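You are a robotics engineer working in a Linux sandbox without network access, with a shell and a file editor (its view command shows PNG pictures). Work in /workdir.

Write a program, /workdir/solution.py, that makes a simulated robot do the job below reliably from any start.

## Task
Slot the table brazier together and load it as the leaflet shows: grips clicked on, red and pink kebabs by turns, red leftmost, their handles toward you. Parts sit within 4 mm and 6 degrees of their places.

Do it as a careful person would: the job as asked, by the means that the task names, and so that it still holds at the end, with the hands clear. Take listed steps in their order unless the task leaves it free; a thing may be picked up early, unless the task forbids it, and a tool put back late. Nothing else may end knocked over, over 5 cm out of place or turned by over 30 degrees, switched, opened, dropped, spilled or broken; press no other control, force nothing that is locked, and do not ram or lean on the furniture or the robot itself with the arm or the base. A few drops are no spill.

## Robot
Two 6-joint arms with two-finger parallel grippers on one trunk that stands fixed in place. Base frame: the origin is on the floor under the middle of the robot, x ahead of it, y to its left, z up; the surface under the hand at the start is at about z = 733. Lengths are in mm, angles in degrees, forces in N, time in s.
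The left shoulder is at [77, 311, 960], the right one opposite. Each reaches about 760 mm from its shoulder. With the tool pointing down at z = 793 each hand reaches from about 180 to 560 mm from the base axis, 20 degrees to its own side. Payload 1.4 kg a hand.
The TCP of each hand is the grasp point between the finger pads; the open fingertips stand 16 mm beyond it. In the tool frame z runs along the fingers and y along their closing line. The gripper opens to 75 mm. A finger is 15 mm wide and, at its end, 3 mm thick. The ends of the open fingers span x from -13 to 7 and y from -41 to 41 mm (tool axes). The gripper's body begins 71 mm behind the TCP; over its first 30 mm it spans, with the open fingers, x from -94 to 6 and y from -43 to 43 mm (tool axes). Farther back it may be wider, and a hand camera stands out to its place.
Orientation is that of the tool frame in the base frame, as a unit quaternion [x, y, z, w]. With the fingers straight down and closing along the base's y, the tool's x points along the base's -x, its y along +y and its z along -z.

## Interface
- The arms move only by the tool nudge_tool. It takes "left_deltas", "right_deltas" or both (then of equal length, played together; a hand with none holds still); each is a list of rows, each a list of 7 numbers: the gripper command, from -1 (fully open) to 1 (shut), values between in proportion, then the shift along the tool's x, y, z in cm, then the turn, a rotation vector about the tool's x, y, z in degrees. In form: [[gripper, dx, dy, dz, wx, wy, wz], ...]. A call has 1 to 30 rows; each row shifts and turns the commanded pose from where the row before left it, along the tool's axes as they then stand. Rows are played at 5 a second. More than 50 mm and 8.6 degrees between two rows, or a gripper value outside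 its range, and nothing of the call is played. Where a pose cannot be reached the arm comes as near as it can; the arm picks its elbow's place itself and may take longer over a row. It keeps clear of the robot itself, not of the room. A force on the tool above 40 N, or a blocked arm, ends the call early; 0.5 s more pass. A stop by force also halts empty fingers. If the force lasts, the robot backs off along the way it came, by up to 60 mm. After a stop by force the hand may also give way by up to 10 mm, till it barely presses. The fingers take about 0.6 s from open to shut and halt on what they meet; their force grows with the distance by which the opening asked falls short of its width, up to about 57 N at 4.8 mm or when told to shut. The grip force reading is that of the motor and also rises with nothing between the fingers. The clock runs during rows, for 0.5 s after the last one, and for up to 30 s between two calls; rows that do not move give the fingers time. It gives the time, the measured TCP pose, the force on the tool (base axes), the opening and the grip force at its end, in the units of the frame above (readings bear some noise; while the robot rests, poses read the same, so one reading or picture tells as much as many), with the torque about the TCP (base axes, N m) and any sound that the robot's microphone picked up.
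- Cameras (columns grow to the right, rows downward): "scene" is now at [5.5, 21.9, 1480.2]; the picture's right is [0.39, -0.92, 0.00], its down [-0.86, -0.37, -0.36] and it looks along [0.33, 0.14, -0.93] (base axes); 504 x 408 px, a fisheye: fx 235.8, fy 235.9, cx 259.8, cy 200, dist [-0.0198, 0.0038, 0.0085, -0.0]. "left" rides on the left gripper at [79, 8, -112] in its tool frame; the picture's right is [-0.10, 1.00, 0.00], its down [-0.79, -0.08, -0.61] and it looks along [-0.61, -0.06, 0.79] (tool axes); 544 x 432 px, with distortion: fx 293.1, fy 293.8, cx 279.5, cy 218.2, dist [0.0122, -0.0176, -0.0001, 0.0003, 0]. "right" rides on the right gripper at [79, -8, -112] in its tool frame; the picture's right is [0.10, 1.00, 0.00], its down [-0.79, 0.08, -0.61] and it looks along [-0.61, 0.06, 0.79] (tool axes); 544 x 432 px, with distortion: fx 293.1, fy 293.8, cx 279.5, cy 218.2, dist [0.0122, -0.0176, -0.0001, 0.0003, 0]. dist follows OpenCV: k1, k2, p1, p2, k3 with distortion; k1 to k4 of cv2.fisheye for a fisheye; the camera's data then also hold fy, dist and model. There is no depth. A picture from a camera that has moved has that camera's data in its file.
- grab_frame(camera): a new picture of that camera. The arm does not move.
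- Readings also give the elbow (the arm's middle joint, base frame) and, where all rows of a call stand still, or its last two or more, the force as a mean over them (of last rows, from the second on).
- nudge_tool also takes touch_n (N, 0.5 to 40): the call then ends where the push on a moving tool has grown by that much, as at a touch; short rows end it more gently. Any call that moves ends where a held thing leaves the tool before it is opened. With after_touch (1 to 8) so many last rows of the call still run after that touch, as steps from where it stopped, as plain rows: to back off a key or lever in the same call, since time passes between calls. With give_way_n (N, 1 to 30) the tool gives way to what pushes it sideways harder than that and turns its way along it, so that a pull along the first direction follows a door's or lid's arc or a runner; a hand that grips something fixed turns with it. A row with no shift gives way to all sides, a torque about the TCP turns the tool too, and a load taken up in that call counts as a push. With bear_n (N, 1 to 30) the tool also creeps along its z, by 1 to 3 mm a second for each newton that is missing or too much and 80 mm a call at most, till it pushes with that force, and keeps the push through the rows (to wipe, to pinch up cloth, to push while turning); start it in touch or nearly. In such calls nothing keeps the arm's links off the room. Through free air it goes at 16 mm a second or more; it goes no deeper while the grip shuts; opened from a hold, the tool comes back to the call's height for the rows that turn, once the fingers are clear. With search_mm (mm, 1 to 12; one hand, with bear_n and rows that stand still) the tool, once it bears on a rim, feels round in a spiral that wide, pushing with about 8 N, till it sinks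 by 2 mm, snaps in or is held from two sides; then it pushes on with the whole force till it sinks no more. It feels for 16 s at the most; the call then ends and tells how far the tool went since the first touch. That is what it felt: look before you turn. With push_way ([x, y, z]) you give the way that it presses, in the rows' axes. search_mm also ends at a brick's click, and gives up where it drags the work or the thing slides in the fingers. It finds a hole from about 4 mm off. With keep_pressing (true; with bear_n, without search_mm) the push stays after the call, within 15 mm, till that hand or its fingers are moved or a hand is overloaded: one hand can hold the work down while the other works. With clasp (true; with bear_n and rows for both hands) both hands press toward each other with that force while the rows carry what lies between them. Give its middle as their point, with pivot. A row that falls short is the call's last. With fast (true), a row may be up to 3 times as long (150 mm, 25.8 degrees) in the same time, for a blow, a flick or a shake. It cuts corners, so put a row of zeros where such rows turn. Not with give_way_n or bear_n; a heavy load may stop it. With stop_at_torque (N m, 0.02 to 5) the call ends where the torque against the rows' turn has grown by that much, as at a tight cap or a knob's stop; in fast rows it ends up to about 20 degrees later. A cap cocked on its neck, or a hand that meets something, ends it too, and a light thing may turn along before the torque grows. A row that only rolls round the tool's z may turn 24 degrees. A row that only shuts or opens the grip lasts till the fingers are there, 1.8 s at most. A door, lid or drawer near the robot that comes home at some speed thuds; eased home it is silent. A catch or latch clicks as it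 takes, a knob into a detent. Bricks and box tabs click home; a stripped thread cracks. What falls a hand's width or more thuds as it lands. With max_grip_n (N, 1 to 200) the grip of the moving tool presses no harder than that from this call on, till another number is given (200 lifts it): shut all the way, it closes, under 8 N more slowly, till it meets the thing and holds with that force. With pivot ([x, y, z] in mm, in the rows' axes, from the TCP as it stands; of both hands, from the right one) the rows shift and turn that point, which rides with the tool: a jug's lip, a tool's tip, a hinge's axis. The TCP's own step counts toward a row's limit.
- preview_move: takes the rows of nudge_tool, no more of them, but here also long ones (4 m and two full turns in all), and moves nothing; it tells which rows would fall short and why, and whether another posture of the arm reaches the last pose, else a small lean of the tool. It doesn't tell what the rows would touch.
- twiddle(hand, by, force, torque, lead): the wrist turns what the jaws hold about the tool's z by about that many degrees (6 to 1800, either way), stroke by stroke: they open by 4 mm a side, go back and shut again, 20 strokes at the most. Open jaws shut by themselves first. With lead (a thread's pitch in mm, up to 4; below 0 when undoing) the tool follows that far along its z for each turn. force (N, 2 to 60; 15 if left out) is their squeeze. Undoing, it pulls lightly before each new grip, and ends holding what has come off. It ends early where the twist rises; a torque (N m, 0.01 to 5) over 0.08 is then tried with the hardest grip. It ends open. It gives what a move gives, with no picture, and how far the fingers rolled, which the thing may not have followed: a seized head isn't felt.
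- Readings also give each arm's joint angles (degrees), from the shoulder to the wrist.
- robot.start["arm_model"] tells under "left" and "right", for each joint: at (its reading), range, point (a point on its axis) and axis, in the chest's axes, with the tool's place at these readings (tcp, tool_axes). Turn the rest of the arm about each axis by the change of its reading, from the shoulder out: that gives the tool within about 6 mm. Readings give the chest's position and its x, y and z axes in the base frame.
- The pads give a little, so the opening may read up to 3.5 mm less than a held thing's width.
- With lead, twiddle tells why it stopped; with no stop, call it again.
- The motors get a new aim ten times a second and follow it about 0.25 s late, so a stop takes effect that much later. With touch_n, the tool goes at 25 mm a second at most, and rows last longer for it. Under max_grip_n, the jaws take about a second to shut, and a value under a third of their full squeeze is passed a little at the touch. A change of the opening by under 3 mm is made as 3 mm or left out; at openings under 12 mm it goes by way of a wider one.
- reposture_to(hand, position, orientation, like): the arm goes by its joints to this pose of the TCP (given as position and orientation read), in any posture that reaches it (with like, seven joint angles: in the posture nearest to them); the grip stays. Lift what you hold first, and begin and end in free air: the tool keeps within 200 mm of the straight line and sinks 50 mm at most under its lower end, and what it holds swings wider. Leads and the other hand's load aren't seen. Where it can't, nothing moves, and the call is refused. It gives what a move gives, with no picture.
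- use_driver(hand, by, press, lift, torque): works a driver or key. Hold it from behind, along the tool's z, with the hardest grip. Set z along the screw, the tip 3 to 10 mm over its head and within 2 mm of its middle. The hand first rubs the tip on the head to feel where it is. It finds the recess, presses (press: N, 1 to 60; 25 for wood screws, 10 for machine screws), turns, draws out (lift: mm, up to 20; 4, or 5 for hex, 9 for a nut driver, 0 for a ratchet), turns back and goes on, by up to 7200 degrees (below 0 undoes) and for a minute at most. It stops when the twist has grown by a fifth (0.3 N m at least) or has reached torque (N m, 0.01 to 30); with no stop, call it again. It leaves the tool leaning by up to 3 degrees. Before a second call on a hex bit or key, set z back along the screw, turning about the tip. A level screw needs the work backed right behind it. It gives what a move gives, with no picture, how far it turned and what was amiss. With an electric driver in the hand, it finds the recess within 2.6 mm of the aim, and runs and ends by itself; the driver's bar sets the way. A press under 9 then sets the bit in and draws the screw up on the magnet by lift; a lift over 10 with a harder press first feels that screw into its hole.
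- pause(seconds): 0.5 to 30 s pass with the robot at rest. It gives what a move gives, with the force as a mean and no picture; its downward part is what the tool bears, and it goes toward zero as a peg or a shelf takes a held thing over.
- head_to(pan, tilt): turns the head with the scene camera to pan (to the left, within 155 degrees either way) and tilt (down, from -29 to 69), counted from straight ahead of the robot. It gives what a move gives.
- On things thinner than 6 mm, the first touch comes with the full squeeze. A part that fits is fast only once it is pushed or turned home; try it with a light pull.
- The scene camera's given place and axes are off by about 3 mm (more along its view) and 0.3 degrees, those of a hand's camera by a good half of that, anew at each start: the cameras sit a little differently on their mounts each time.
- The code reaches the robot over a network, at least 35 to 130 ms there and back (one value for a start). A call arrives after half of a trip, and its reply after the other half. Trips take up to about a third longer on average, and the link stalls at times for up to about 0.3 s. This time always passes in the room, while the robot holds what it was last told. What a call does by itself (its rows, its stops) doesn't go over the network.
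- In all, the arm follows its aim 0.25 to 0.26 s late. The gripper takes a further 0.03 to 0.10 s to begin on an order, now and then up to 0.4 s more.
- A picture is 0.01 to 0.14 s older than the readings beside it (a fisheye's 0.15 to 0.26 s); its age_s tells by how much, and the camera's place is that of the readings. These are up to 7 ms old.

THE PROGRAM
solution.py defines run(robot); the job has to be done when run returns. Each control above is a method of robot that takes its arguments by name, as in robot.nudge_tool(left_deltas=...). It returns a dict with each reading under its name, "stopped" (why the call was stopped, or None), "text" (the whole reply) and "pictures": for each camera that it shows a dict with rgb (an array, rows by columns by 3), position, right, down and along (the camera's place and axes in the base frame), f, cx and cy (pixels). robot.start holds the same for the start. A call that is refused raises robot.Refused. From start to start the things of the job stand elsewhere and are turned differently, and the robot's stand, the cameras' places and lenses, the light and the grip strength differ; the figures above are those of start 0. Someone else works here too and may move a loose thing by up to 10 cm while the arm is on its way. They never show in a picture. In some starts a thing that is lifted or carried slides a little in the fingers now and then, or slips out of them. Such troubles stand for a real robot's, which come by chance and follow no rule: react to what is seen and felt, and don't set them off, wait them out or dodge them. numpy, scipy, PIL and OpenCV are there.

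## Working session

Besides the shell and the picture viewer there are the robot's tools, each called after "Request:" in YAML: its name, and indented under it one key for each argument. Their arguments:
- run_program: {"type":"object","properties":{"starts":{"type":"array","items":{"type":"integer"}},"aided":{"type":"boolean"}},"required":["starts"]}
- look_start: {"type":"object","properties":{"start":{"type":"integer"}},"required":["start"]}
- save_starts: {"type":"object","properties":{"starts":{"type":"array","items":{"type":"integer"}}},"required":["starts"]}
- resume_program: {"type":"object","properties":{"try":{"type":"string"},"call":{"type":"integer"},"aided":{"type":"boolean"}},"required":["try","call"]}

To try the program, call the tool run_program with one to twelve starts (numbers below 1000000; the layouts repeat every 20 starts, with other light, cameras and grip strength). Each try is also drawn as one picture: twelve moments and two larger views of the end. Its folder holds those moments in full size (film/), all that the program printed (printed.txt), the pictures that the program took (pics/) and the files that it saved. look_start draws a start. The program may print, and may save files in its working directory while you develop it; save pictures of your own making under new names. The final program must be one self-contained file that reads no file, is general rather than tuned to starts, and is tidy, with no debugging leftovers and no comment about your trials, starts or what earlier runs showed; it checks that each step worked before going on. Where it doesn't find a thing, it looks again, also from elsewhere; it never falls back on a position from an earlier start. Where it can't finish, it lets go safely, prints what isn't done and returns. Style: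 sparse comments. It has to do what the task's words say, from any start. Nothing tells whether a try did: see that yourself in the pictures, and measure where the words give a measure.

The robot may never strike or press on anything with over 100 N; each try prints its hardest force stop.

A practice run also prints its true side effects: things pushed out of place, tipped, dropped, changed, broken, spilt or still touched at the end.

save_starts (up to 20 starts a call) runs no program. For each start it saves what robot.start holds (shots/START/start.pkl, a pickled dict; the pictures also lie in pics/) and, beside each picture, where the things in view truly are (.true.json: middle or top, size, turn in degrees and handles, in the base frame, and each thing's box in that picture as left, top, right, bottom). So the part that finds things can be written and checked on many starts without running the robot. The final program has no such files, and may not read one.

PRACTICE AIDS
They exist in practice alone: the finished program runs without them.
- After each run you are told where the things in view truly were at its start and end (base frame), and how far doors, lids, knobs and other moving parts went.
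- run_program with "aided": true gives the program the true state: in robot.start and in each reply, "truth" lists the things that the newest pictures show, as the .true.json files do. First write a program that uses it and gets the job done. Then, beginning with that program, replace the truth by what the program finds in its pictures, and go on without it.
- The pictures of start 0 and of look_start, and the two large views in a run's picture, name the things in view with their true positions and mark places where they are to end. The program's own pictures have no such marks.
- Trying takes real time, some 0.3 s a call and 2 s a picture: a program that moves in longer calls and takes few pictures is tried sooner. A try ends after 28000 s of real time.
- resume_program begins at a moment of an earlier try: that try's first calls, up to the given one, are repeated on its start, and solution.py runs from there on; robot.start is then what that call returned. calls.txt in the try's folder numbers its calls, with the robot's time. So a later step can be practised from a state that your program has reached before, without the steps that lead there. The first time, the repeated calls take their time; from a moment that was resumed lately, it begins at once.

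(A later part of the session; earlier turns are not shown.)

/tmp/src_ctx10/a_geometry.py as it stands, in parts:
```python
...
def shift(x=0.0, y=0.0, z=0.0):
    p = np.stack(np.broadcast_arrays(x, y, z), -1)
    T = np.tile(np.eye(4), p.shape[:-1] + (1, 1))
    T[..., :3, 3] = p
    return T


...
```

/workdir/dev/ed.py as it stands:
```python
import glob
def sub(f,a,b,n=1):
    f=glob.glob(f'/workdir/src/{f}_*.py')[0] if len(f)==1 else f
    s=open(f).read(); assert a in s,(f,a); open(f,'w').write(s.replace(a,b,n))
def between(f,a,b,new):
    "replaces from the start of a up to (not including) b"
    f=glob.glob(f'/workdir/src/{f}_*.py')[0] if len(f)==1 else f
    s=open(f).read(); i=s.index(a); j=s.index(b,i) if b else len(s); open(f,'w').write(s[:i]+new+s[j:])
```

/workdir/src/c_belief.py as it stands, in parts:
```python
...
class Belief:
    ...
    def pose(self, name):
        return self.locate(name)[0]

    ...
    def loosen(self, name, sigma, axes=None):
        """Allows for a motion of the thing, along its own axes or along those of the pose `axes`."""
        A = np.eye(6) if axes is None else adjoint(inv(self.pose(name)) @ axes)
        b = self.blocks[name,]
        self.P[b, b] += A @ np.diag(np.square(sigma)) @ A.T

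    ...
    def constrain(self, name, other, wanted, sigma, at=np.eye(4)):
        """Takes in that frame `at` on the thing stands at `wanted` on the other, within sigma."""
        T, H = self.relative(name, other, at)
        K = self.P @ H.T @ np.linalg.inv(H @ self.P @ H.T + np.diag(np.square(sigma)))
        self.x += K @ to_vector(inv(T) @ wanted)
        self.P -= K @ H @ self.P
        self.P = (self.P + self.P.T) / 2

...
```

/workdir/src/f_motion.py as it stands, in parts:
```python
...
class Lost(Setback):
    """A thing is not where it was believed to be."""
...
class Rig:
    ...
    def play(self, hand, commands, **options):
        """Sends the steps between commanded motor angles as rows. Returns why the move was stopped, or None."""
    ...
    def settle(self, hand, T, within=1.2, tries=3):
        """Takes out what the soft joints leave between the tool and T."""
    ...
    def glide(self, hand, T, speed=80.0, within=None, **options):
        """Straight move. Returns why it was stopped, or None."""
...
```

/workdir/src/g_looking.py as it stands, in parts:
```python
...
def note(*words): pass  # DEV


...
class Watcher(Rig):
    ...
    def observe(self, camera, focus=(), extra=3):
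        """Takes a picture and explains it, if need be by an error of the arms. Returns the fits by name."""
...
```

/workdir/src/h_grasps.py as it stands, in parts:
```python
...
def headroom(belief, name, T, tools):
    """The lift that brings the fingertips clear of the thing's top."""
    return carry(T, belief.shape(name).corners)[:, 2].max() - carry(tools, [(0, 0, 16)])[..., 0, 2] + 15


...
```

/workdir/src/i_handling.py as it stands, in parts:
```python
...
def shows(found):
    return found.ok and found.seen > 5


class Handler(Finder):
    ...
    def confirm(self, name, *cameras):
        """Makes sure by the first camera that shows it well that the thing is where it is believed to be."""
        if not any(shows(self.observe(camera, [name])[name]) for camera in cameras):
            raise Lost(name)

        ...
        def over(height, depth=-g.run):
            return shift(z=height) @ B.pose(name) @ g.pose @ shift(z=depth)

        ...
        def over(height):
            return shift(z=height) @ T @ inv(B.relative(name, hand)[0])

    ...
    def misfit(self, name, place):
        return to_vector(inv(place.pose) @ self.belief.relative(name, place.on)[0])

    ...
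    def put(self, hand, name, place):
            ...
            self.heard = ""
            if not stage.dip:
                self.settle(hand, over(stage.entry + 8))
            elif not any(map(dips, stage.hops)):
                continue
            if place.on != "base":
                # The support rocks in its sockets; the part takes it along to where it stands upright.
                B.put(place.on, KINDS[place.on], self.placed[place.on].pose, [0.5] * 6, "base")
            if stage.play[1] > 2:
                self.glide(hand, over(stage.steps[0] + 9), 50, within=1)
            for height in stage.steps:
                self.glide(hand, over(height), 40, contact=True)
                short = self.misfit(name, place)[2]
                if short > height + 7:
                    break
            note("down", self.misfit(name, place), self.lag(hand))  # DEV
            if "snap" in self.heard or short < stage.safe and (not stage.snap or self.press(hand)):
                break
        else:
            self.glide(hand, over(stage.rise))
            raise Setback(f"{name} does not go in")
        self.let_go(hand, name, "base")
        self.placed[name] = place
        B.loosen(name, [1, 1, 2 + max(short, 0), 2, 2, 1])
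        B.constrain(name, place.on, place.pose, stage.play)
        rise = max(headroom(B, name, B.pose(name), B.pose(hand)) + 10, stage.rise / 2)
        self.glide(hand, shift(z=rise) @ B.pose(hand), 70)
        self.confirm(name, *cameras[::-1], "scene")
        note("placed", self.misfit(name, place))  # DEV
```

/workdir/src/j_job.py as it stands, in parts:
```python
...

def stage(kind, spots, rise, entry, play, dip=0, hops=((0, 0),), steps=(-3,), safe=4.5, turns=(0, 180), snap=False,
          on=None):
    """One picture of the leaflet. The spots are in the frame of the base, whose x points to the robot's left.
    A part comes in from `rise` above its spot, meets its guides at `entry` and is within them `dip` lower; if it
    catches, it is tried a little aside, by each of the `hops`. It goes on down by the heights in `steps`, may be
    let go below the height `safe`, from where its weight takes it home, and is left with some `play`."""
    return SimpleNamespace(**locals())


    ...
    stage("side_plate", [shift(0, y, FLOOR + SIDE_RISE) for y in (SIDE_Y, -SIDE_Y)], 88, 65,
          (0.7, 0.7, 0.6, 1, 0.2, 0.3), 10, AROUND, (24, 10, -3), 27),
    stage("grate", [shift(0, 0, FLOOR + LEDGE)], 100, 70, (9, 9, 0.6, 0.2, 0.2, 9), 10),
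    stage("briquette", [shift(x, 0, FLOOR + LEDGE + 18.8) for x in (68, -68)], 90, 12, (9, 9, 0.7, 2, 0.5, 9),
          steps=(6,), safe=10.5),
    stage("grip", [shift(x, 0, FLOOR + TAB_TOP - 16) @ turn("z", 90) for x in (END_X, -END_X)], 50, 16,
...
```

```bash
cd /workdir/dev; python3 - <<'EOF'
from ed import *
sub('i','''            if stage.play[1] > 2:
                self.glide(hand, over(stage.steps[0] + 9), 50, within=1)
''','''            if stage.halt:
                self.glide(hand, over(stage.halt), 40)
                self.observe(hand, [name])
                note("halt", self.misfit(name, place))  # DEV
                self.settle(hand, over(stage.halt), 0.8)
                note("halt", self.misfit(name, place))  # DEV
''')
between('i','        B.loosen(name, [1, 1, 2 + max(short, 0)',None,'''        sinking = [1, 1, 2 + max(short, 0), 2, 2, 1]
        B.loosen(name, sinking)
        B.constrain(name, place.on, place.pose, stage.play)
        rise = max(headroom(B, name, B.pose(name), B.pose(hand)) + 10, stage.rise / 2)
        self.glide(hand, shift(z=rise) @ B.pose(hand), 70)
        found = self.observe(cameras[-1], [name])[name]
        if found.seen > 25 and not found.ok:
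            B.loosen(name, sinking)
            raise Lost(name)
        if not shows(found):
            self.confirm(name, hand, "scene")
        note("placed", self.misfit(name, place))  # DEV
''')
between('j','def stage(','    return SimpleNamespace(**locals())','''def stage(kind, spots, rise, entry, play, dip=0, hops=((0, 0),), halt=None, steps=(-3,), safe=4.5, turns=(0, 180),
          snap=False, on=None):
    """One picture of the leaflet. The spots are in the frame of the base, whose x points to the robot's left.
    A part comes in from `rise` above its spot, meets its guides at `entry` and is within them `dip` lower; if it
    catches, it is tried a little aside, by each of the `hops`. It is aimed anew at the height `halt`, goes on down
    by those in `steps`, may be let go below `safe`, from where its weight takes it home, and is left with `play`."""
''')
sub('j','10, AROUND, (24, 10, -3), 27)','10, AROUND, 42, (24, 10, -3), 18)')
sub('j','(9, 9, 0.6, 0.2, 0.2, 9), 10),','(9, 9, 0.6, 0.2, 0.2, 9), 10, halt=7),')
sub('j','          steps=(6,), safe=10.5)','          halt=15, steps=(6,), safe=10.5)')
EOF
cat ../runs/051_start109/printed.txt; ls ../runs/051_start109/pics | grep png | tail -32 | tr '\n' ' '; python3 - <<'EOF'
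import glob,re
m=[]
for f in sorted(glob.glob('/workdir/runs/0[345]*/dev.log')):
    L=[l.split()[2] for l in open(f) if l.startswith('CHECKPOINT')]
    import itertools
    m.append((max([len(list(g)) for k,g in itertools.groupby(L)] or [0]),f.split('/')[3]))
print(sorted(m)[-12:])
EOF
```

```text
setback: end_plate2 did not come along
end_plate2 has slipped out of the fingers
setback: the move was stopped
side_plate1 has slipped out of the fingers
setback: no way to take a side_plate to its place
setback: no way to take a side_plate to its place
setback: no way to take a side_plate to its place
setback: no way to take a side_plate to its place
setback: no way to take a side_plate to its place
setback: no way to take a side_plate to its place
setback: no way to take a side_plate to its place
setback: no way to take a side_plate to its place
not done: grate, side_plate1, red_kebab1, red_kebab2, red_kebab3, pink_kebab1, pink_kebab2, pink_kebab3, briquette1, briquette2, grip1, grip2
236_right.png 244_right.png 246_right.png 250_right.png 251_left.png 261_left.png 266_left.png 273_left.png 279_scene.png 283_left.png 285_left.png 287_left.png 290_left.png 292_left.png 295_left.png 304_left.png 306_left.png 309_left.png 310_right.png 323_right.png 327_scene.png 329_scene.png 331_scene.png 335_left.png 337_left.png 340_scene.png 342_scene.png 344_scene.png 346_scene.png 348_scene.png 350_scene.png 352_scene.png [(9, '035_start22'), (9, '040_start29'), (9, '044_start21'), (9, '044_start30'), (9, '046_start62'), (9, '046_start66'), (9, '052_start109'), (10, '043_start56'), (11, '046_start45'), (12, '043_start78'), (14, '042_start58'), (134, '046_start54')]
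```

```bash
cd /workdir; ls; wc -l src/*.py; cat src/j_job.py
```

```text
bak
dev
pics
runs
shots
solution.py
src
start0
truths.txt
v
   160 src/a_geometry.py
   248 src/b_shapes.py
   189 src/c_belief.py
   253 src/d_vision.py
   401 src/e_search.py
   287 src/f_motion.py
   282 src/g_looking.py
   199 src/h_grasps.py
   265 src/i_handling.py
   476 src/j_job.py
  2760 total
from i_handling import *  # DEV


# ---------------------------------------------------------------- job

def stage(kind, spots, rise, entry, play, dip=0, hops=((0, 0),), halt=None, steps=(-3,), safe=4.5, turns=(0, 180),
          snap=False, on=None):
    """One picture of the leaflet. The spots are in the frame of the base, whose x points to the robot's left.
    A part comes in from `rise` above its spot, meets its guides at `entry` and is within them `dip` lower; if it
    catches, it is tried a little aside, by each of the `hops`. It is aimed anew at the height `halt`, goes on down
    by those in `steps`, may be let go below `safe`, from where its weight takes it home, and is left with `play`."""
    return SimpleNamespace(**locals())


def notches(xs):
    return [shift(x, 0, FLOOR + SIDE_RISE + NOTCH + 1) @ turn("z", -90) for x in xs]


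AROUND = ((0, 0), (0, 1.5), (0, -1.5), (2, 0), (-2, 0))
ACROSS = [(0, y) for y in (0, 0.7, -0.7, 1.4, -1.4, 0, 2.1, -2.1)]
STAGES = [
    stage("end_plate", [shift(x, 0, FLOOR) @ turn("z", 90) for x in (END_X, -END_X)], 55, 20,
          (0.6, 0.5, 0.6, 1, 0.2, 0.3), 10, AROUND, safe=9),
    stage("side_plate", [shift(0, y, FLOOR + SIDE_RISE) for y in (SIDE_Y, -SIDE_Y)], 88, 65,
          (0.7, 0.7, 0.6, 1, 0.2, 0.3), 10, AROUND, 42, (24, 10, -3), 18),
    stage("grate", [shift(0, 0, FLOOR + LEDGE)], 100, 70, (9, 9, 0.6, 0.2, 0.2, 9), 10, halt=7),
    stage("briquette", [shift(x, 0, FLOOR + LEDGE + 18.8) for x in (68, -68)], 90, 12, (9, 9, 0.7, 2, 0.5, 9),
          halt=15, steps=(6,), safe=10.5),
    stage("grip", [shift(x, 0, FLOOR + TAB_TOP - 16) @ turn("z", 90) for x in (END_X, -END_X)], 50, 16,
          (1, 0.5, 1, 1, 1, 1), 5, ACROSS, safe=9.5, snap=True, on="end_plate"),
    stage("red_kebab", notches(NOTCHES[::-2]), 45, 8, (9, 1, 0.7, 3, 0.5, 0.7), steps=(-1.5,), turns=(0,)),
    stage("pink_kebab", notches(NOTCHES[-2::-2]), 45, 8, (9, 1, 0.7, 3, 0.5, 0.7), steps=(-1.5,), turns=(0,))]
PASSING, GIVE_UP = 6.0, 7
SMALL = ("briquette", "grip")
MOVABLE = SMALL + ("grate",)
TROUBLES = (Setback, ArithmeticError, LookupError, ValueError)


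def by_air(kind, g):
    """Whether a thing held in this grasp goes straight to the other hand, rather than by way of the table."""
    return "plate" in kind or g.style == "ends"


def reach_cost(belief, bases):
    """How awkward the hardest seats are for each pose of the base, by grasps in which their parts can come."""
    bases, total = bases @ turn("z", 180 * (heading(bases) < 0)), 0
    for stage, spot in ((STAGES[1], 1), (STAGES[2], 0), (STAGES[5], 0), (STAGES[6], 0)):
        choices, names, best = grasps(stage.kind), belief.named(stage.kind), 8
        plain = choices.cost == 0
        for hand, angle in itertools.product(HANDS, stage.turns):
            usable = np.full(plain.sum(), stage.kind == "side_plate" or not names)
            for name in names:
                picks = grasps_at(hand, stage.kind, belief.pose(name))[plain]
                usable |= np.isfinite(rate(belief, hand, name, belief.pose(name), picks, 0, 4, 3.5))
            tools = (bases @ stage.spots[spot] @ turn("z", angle))[:, None] @ choices.pose[plain][usable]
            costs = awkwardness(belief, hand, tools, shift(z=stage.rise) @ tools, 4) + (hand == "right") * (spot == 1)
            best = np.minimum(best, costs.min(1, initial=8))
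        total = total + best ** 3
    return np.cbrt(total)


def floor_room(belief, names, points):
    """Distance of points on the table from the footprints of the named things."""
    free = np.uint8(relief(belief, names) == 0)
    signed = cv2.distanceTransform(free, cv2.DIST_L2, 5) - cv2.distanceTransform(1 - free, cv2.DIST_L2, 5)
    return 2 * sample(signed, cells(points))


def rim_room(belief, names, bases):
    """Room between the named things and the rim of the base, for each of its poses."""
    ring = np.array(rounded(150, 102.5, 10))
    rim = np.vstack([np.linspace(a, b, int(norm(a - b) / 14) + 1, False) for a, b in zip(ring, np.roll(ring, 1, 0))])
    return floor_room(belief, names, carry(bases, np.c_[rim, np.zeros(len(rim))])).min(1)


def plan_slide(belief, leeway):
    """Poses that slide the base past its neighbours till it lies across, with all its seats in reach.
    Parts that are easily moved may be in the way, at a price."""
    start, loose = belief.pose("base"), belief.named(*MOVABLE)
    askew = abs(wrap(heading(start) - 90, 180))
    if askew < 15.5 and reach_cost(belief, start[None])[0] < 2.8 + leeway:
        return []
    axes = span(120, 8), span(128, 8), span(110 if askew > 40 else 20 + 5 * round(askew / 5), 5)
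    dx, dy, angle = grid(*axes)
    poses = shift(dx, dy) @ start @ turn("z", angle)
    room = rim_room(belief, set(belief.things) - {"base", *loose}, poses)
    crowding = np.minimum(np.exp((14 - room) / 5), 1e4)
    spacing = np.array([rim_room(belief, [name], poses) for name in loose]).reshape(-1, len(poses))
    large = np.array([name == "grate" for name in loose])
    hindrance = crowding + (5 + 5 * large) @ ramp(spacing, 18, 8)
    index = np.arange(len(poses)).reshape([len(axis) for axis in axes])
    edges = []
    for step in list(itertools.product((-1, 0, 1), repeat=3))[14:]:
        a, b = (index[tuple(slice(max(s * k, 0), n + min(s * k, 0)) for k, n in zip(step, index.shape))].ravel()
                for s in (1, -1))
        edges.append((norm(np.array(step) * (8, 8, 12)) * (1 + (hindrance[a] + hindrance[b]) / 4), a, b))
    weight, a, b = np.concatenate(edges, 1)
    graph = coo_matrix((weight, (a.astype(int), b.astype(int))), (len(poses),) * 2)
    cost, before = dijkstra(graph, False, len(poses) // 2, return_predecessors=True)
    askew = np.abs(wrap(heading(poses) - 90, 180))
    hemmed = (120 + 200 * large) @ ramp(spacing + 12 * large[:, None], 32, 20)
    cost += np.where(askew < 14, 60 * crowding + hemmed + 2 * askew, np.inf)
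    cost += 5 * np.maximum(np.abs(poses[:, 0, 3] - 485) - 20, 0)
    goals = np.r_[np.argsort(cost)[:400], np.argsort(cost + 1e4 * (poses[:, 0, 3] > 495))[:400]]
    route = [goals[np.argmin(cost[goals] + 20 * np.maximum(reach_cost(belief, poses[goals]), 2) ** 3)]]
    while before[route[-1]] >= 0:
        route.append(before[route[-1]])
    note("slide", poses[route[0]][:2, 3], heading(poses[route[0]]), room[route[::-1]].round(), reach_cost(belief, poses[route[:1]]))  # DEV
    return list(poses[route[-2::-1]])


def blockers(belief, route):
    """The parts that the base would brush on its route, or hem in at the end."""
    rooms = {name: rim_room(belief, [name], np.array(route)) for name in belief.named(*MOVABLE) * bool(route)}
    return [name for name, room in rooms.items() if room.min() < 8 or room[-1] < 20 * (name != "grate")]


class Job(Handler):
    """Works through the leaflet."""

    def __init__(self, robot):
        super().__init__(robot)
        self.setbacks, self.slides, self.route = 0, 0, []

    def slide_base(self, route):
        """Pinches the rim of the base and slides it along the first part of the route."""
        B, choices, route = self.belief, grasps("base"), route[:9]
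        costs = np.array([[rate(B, hand, "base", T, choices) for T in [B.pose("base")] + route]
                          for hand in HANDS]).max(1) + choices.cost
        move = to_vector(inv(B.pose("base")) @ route[-1])
        push = unit(np.r_[move[:2], 130 * move[5] * DEG])
        costs += np.abs(130 * push[2] - choices.pose[:, 0, 3] * push[1] + choices.pose[:, 1, 3] * push[0]) / 50
        if not np.isfinite(costs.min()):
            if len(route) == 1:
                raise Setback("no hold on the base")
            return self.slide_base(route[:len(route) // 2])
        k, best = np.unravel_index(costs.argmin(), costs.shape)
        hand, g = HANDS[k], choices[best]
        self.seize(hand, "base", g)
        local = inv(B.pose("base")) @ B.pose(hand)
        try:
            for T in route:
                if self.glide(hand, T @ local, 45):
                    raise Setback("the base is stuck")
            self.settle(hand, T @ local, 1.5, 5)
            note("slid", to_vector(inv(T) @ B.pose("base")), self.trim[hand])  # DEV
        finally:
            self.let_go(hand, "base")
            T = B.pose("base")
            B.put("base", "base", shift(*T[:2, 3], TABLE) @ turn("z", heading(T)), [5, 5, 0.4, 0.1, 0.1, 2.5])
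        self.glide(hand, shift(z=60) @ B.pose(hand))
        self.confirm("base", hand, "scene")

    def places(self, stage):
        """The ways in which a part may sit in the first free spot of a stage."""
        facing = turn("z", 0 if heading(self.belief.pose("base")) > 0 else 180)
        taken = {place.spot: name for name, place in self.placed.items()}
        for k, spot in enumerate(stage.spots):
            if (stage.kind, k) not in taken:
                on = taken.get((stage.on, k), "base")
                pose = (facing if on == "base" else inv(self.placed[on].pose) @ facing) @ spot
                return [SimpleNamespace(stage=stage, on=on, pose=pose @ turn("z", angle), spot=(stage.kind, k))
                        for angle in stage.turns]
        return []

    def seat_costs(self, hand, name, places, choices, **limits):
        B, costs = self.belief, np.full((len(places), len(choices)), np.inf)
        usable = np.isin(choices.style, ("flat", "edge"))
        held = choices[usable]
        held.pose = held.held
        for row, place in zip(costs, places * int(usable.any())):
            T = shift(z=1.5 * max(place.stage.steps[-1], 0)) @ B.pose(place.on) @ place.pose
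            row[usable] = rate(B, hand, name, T, held, place.stage.rise, **limits)
            if len(place.stage.hops) > 1:
                # Pushed by a hand that leans much, a part locks in its guides.
                row[usable] += (tilt(T @ held.pose) / 39) ** 10
        return costs

    def onward_costs(self, name, places):
        """For each hand and grasp: the cost of seating the thing, and of doing so or else passing it on."""
        choices, onward = grasps(KINDS[name]), {}
        direct = {hand: self.seat_costs(hand, name, places, choices).min(0) for hand in HANDS}
        for hand in HANDS:
            theirs, costs = direct[OTHER[hand]], direct[hand].copy()
            theirs = np.where(theirs <= np.sort(theirs)[5], theirs, np.inf)
            for k in np.flatnonzero((choices.style == "flat") & (costs > 2 * PASSING)):
                g = choices[k]
                taken = taking_costs(hand, g, inv(g.held), choices, theirs) if by_air(KINDS[name], g) else theirs
                costs[k] = min(costs[k], 2 * PASSING + min(taken.min(), theirs.min() + 15))
            onward[hand] = costs + choices.cost
        return direct, onward

    def pick_costs(self, hand, name, T):
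        """The grasps on a thing at T, and their costs. After setbacks chance has a say, so that others get tried."""
        choices = grasps_at(hand, self.belief.things[name].kind, T)
        chance = self.rng.uniform(0, 0.7 * self.setbacks, len(choices))
        for pose in [pose for thing, pose in self.missed if thing == name]:
            far, angle = gap(pose, choices.pose)
            chance += 2 * ((far < 10) & (angle < 12))
        chance[straddles(self.belief, self.belief.named("tray", "base"), T @ choices.pose, choices.opening)] = np.inf
        return choices, rate(self.belief, hand, name, T, choices) + choices.cost + chance

    def choose(self, names, places):
        """The hand, thing and grasp that begin the easiest way to one of the places."""
        B, options, kind = self.belief, [], places[0].stage.kind
        direct, onward = self.onward_costs(names[0], places)
        for name, hand in itertools.product(names, HANDS):
            choices, first = self.pick_costs(hand, name, B.pose(name))
            first += burden(B, name, names)
            options += [(cost + seat, True, hand, name, g) for cost, seat, g in zip(first, direct[hand], choices)]
            options += [(cost + PASSING * (1 if by_air(kind, g) else 4), not by_air(kind, g), hand, name, g)
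                        for cost, g in zip(first, choices)]
        best, choice = np.inf, None
        for cost, final, hand, name, g in sorted(options, key=lambda option: option[0]):
            if not final and cost + onward[OTHER[hand]].min() < best:
                cost += taking_costs(hand, g, inv(g.held), grasps(kind), onward[OTHER[hand]]).min()
            elif not final:
                continue
            if cost < best:
                best, choice = cost, (hand, name, g)
        if choice is None:
            raise Setback(f"no way to take a {kind} to its place")
        note("choose", choice[:2], choice[2].style, to_vector(choice[2].pose), round(best, 1))  # DEV
        return choice

    def actual_grasp(self, hand, name):
        grasp = np.array([self.grasp[hand]], GRASP).view(np.recarray)
        grasp.held[0] = inv(self.belief.relative(name, hand)[0])
        return grasp

    def free_spots(self, hand, name, worth=lambda poses: 0):
        """Poses on free parts of the table in which the hand can leave the thing, the best first."""
        B, shape, g = self.belief, self.belief.shape(name), self.actual_grasp(hand, name)[0]
        rest = np.eye(4) if g.style == "flat" else self.origin[name]
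        rest = shift(*-carry(rest, [shape.middle])[0]) @ rest
        low, high = B.fence + (230, -250)
        x, y, angle = self.rng.uniform((B.front, low, 0), (560, high, 360), (20000, 3)).T
        poses = grounded(shape, shift(x, y) @ turn("z", angle) @ rest)
        points = carry(poses, shape.skin[::len(shape.skin) // 60 + 1])
        room = floor_room(B, set(B.things) - {name}, points).min(1)
        free = (room > 12) & ((points[..., :2] > (B.front + 12, low)) & (points[..., 1:2] < high)).all((1, 2))
        for T in self.route:
            swept = inside(SHAPES["base"], carry(inv(T), points[free] * (1, 1, 0) + (TABLE + 6) * UP)).min(1)
            free[free] = swept > (28 if KINDS[name] in SMALL else 14)
        poses, room = poses[free], room[free]
        costs = awkwardness(B, hand, poses @ g.held, shift(z=60) @ poses @ g.held)
        costs += (KINDS[name] in SMALL) * np.maximum(32 - room, 0) / 5
        poses, costs = poses[np.isfinite(costs)][:1200], costs[np.isfinite(costs)][:1200]
        if not len(poses):
            return []
        costs += worth(poses) + np.abs(poses[:, 1, 3]) / 150 + self.rng.uniform(0, 1, len(costs))
        roomy = (T for T in poses[np.argsort(costs)[:250]]
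                 if clearance(B, hand, T @ g.held, g.opening, (name, OTHER[hand]), {}, sink=20) > 9)
        return list(itertools.islice(roomy, 30))

    def relay(self, hand, name, places):
        """Sets the thing down where either hand can take it anew and reach its place."""
        B, shape = self.belief, self.belief.shape(name)
        direct, onward = self.onward_costs(name, places)
        for h, (k, g) in itertools.product(HANDS, enumerate(grasps(KINDS[name]))):
            if by_air(KINDS[name], g):
                direct[h][k] = PASSING + taking_costs(h, g, inv(g.held), grasps(KINDS[name]), onward[OTHER[h]]).min()
            direct[h][k] = min(direct[h][k], 40)

        def worth(poses):
            rests, best = np.array([settled(shape, T) for T in poses]), 99
            for h in HANDS:
                choices = grasps_at(h, KINDS[name], rests[0])
                usable = np.isfinite(choices.cost)
                tools = rests[:, None] @ choices.pose[usable]
                costs = awkwardness(B, h, tools, shift(z=50) @ tools) + (choices.cost + direct[h])[usable]
                best = np.minimum(best, costs.min(1))
            return best

        spots = self.free_spots(hand, name, worth)
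        costs = [min((self.pick_costs(h, name, settled(shape, T))[1] + direct[h]).min() for h in HANDS) for T in spots]
        if not np.isfinite(costs).any():
            raise Setback(f"no spot to leave {name} for another grasp")
        note("relay", to_vector(spots[np.argmin(costs)]), np.round(costs[:8], 1), min(costs))  # DEV
        self.lower(hand, name, spots[np.argmin(costs + np.arange(len(costs)) / 20)])

    def carry_on(self, hand, name, due):
        """Seats the held thing or, if this grasp can't or its turn has not come, passes it on."""
        kind = KINDS[name]
        places = self.places(next(stage for stage in STAGES if stage.kind == kind))
        costs = self.seat_costs(hand, name, places, self.actual_grasp(hand, name), least=0, tightest=-3)[:, 0]
        note("put", name, hand, places[0].spot, costs.round(1))  # DEV
        if kind == due.kind and costs.min() > 1.5 * PASSING and by_air(kind, self.grasp[hand]):
            meeting = self.meeting(hand, name, grasps(kind), self.onward_costs(name, places)[1][OTHER[hand]])
            if meeting:
                return self.hand_over(hand, name, *meeting)
            self.setbacks += 1
        if kind == due.kind and np.isfinite(costs.min()):
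            return self.put(hand, name, places[costs.argmin()])
        if "plate" in kind:
            return self.lower(hand, name, self.origin[name])
        return self.relay(hand, name, places)

    def clear_away(self, name):
        """Picks up a thing that is in the way of the base."""
        if KINDS[name] == "grip" and name not in self.inspected:
            self.inspect(name)
        T = self.belief.pose(name)
        options = [(cost, hand, g) for hand in HANDS for g, cost in zip(*self.pick_costs(hand, name, T))]
        cost, hand, g = min(options, key=lambda option: option[0])
        if not np.isfinite(cost):
            raise Setback(f"no way to move {name} aside")
        self.pick(hand, name, g)

    def at_hand(self, kind):
        """The parts of a kind that are still to be placed and whose poses are known well."""
        return [name for name in self.belief.named(kind) if name not in self.placed
                and (kind != "end_plate" or name in self.inspected)]

    def fetch(self, places):
        kind = places[0].stage.kind
        if not self.at_hand(kind):
            for name in set(self.belief.named(kind)) - set(self.placed):
                self.forget(name)
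            self.search(kind)
        if not self.at_hand(kind):
            raise Setback(f"no {kind} found")
        for name in sorted(set(self.at_hand(kind)) - self.inspected) * (kind == "grip"):
            self.inspect(name)
        self.pick(*self.choose(self.at_hand(kind), places))

    def sits(self, name):
        misfit = self.misfit(name, self.placed[name]) if name in self.belief.things else np.full(6, 99)
        return norm(misfit[:3]) < 3.2 and norm(misfit[3:]) < 5

    def reconsider(self, name):
        """Settles by pictures from two sides whether a part is off its place or only seemed to be."""
        B, place, shots = self.belief, self.placed[name], []
        B.loosen(name, [2] * 6, shift(*centre(B, name)))
        for _ in range(2):
            self.glance(carry(B.pose(name), B.shape(name).corners), shots, (230, 330))
        seated = copy.deepcopy(B)
        seated.put(name, KINDS[name], B.relative(place.on, "base")[0] @ place.pose, [0.6] * 6, "base")
        trials = [(recall(seated, shots, name) + 0.06, seated), (recall(B, shots, name), B)]
        note("reconsider", name, [round(t[0], 2) for t in trials], self.misfit(name, place))  # DEV
        adopt_best(B, trials)

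    def reopen(self):
        """Counts the parts that do not sit in their places as not placed."""
        for name in list(self.placed):
            if name in self.belief.things and not self.sits(name):
                self.reconsider(name)
            if not self.sits(name):
                print(f"{name} does not sit right")
                del self.placed[name]

    def check(self):
        """Looks the finished brazier over from two sides."""
        B, shots = self.belief, []
        for name in self.placed:
            B.loosen(name, [0.7] * 6, shift(*centre(B, name)))
        points = carry(B.pose("base"), np.c_[rounded(140, 120, 40), [100] * 16])
        for _ in range(2):
            if self.glance(points, shots, (300, 400)):
                for name in B.named("grip", "red_kebab", "pink_kebab"):
                    found = track(B, self.view, name, self.slack(name))
                    note("check", name, round(found.seen), round(found.quality, 2), self.misfit(name, self.placed[name]))  # DEV
                    if found.seen > 15 and found.quality < 0.4:
                        raise Lost(name)
        self.reopen()

    def step(self):
        """Makes the next move. Returns whether the job is done."""
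        B = self.belief
        if "base" not in B.things or not self.calibrated:
            self.search(*COUNTS)
            return False
        self.reopen()
        holding = [(hand, name) for hand in HANDS for name in B.held(hand)]
        if not holding:
            self.route = [] if self.placed else plan_slide(B, 1.0 * self.slides)
        due = next(filter(self.places, STAGES), None)
        if holding:
            self.carry_on(*holding[0], due)
        elif blockers(B, self.route):
            self.clear_away(blockers(B, self.route)[0])
        elif self.route:
            self.slides += 1
            self.slide_base(self.route)
        elif due:
            self.fetch(self.places(due))
        else:
            self.check()
            return not any(map(self.places, STAGES))
        return False

    def back_off(self):
        """Ends all pressing, notes what has slipped away and lifts low hands clear."""
        B = self.belief
        for hand in HANDS:
            if B.pressing[hand]:
                self.bear(hand, 0.0)
            for name in [name for name in B.held(hand) if B.opening[hand] < max(1, self.grasp[hand].width - 8)]:
                print(f"{name} has slipped out of the fingers")
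                self.fallen[name] = B.pose(name)
                self.forget(name)
                self.relax(hand)
            if not B.held(hand) and not self.asked[hand]:
                self.jaws(hand, B.opening[hand] + 16)
            if B.pose(hand)[2, 3] < TALLEST or clearance(B, hand, B.pose(hand), ignore=[OTHER[hand]]) < 10:
                rising = shift(z=[50, 35, 20, 0]) @ B.pose(hand)
                self.glide(hand, rising[np.argmax(B.solve(hand, rising)[1] > 0)], 50)

    def recover(self, setback):
        """Looks at everything anew, and more closely at a thing that fell or was lost from sight."""
        B, name, shots = self.belief, getattr(setback, "name", None), []
        self.back_off()
        strays = sorted(set(self.fallen) - set(B.things))
        self.search()
        for stray in strays:
            self.find_fallen(stray)
        if name not in B.things:
            return
        if KINDS[name] == "grip":
            self.inspected.discard(name)
        parent = B.things[name].parent
        if parent in HANDS:
            B.loosen(name, [8, 1, 8, 3, 20, 3], B.pose(parent))
            return self.confirm(name, "scene", parent)
        for _ in range(2):
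            if self.glance(carry(B.pose(name), B.shape(name).corners), shots, (250, 350)):
                found = track(B, self.view, name, ([10, 10, 6, 6, 6, 8], shift(*centre(B, name))))
                if shows(found) and found.quality > 0.65:
                    return
        if name != "base":
            self.fallen[name] = B.pose(name)
            self.forget(name)
            self.find_fallen(name)
        elif not self.placed:
            self.forget(name)

    def retire(self):
        """Sets down whatever is still held and takes the hands away."""
        B = self.belief
        for hand in HANDS:
            with contextlib.suppress(*TROUBLES):
                self.back_off()
            for name in B.held(hand):
                spots = self.free_spots(hand, name)[:3]
                spots.insert(0 if "plate" in name else 3, self.origin[name])
                for T in spots:
                    with contextlib.suppress(*TROUBLES):
                        if B.held(hand):
                            self.lower(hand, name, T)
            with contextlib.suppress(*TROUBLES):
                self.park(hand)

    def work(self):
        setback, furthest = None, 0
        for _ in range(150):
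            try:
                if setback:
                    self.recover(setback)
                setback = None
                if self.step():
                    break
            except TROUBLES as trouble:
                note(__import__("traceback").format_exc())  # DEV
                print(f"setback: {trouble}")
                setback, self.setbacks = trouble, self.setbacks + 1
                if self.setbacks > GIVE_UP:
                    break
            if len(self.placed) > furthest:
                furthest, self.setbacks = len(self.placed), 0
        self.retire()
        left = [name for name, kind in KINDS.items() if name not in self.placed and any(s.kind == kind for s in STAGES)]
        print("not done: " + ", ".join(left) if left else "the brazier is assembled and loaded")


def run(robot):
    Job(robot).work()
```

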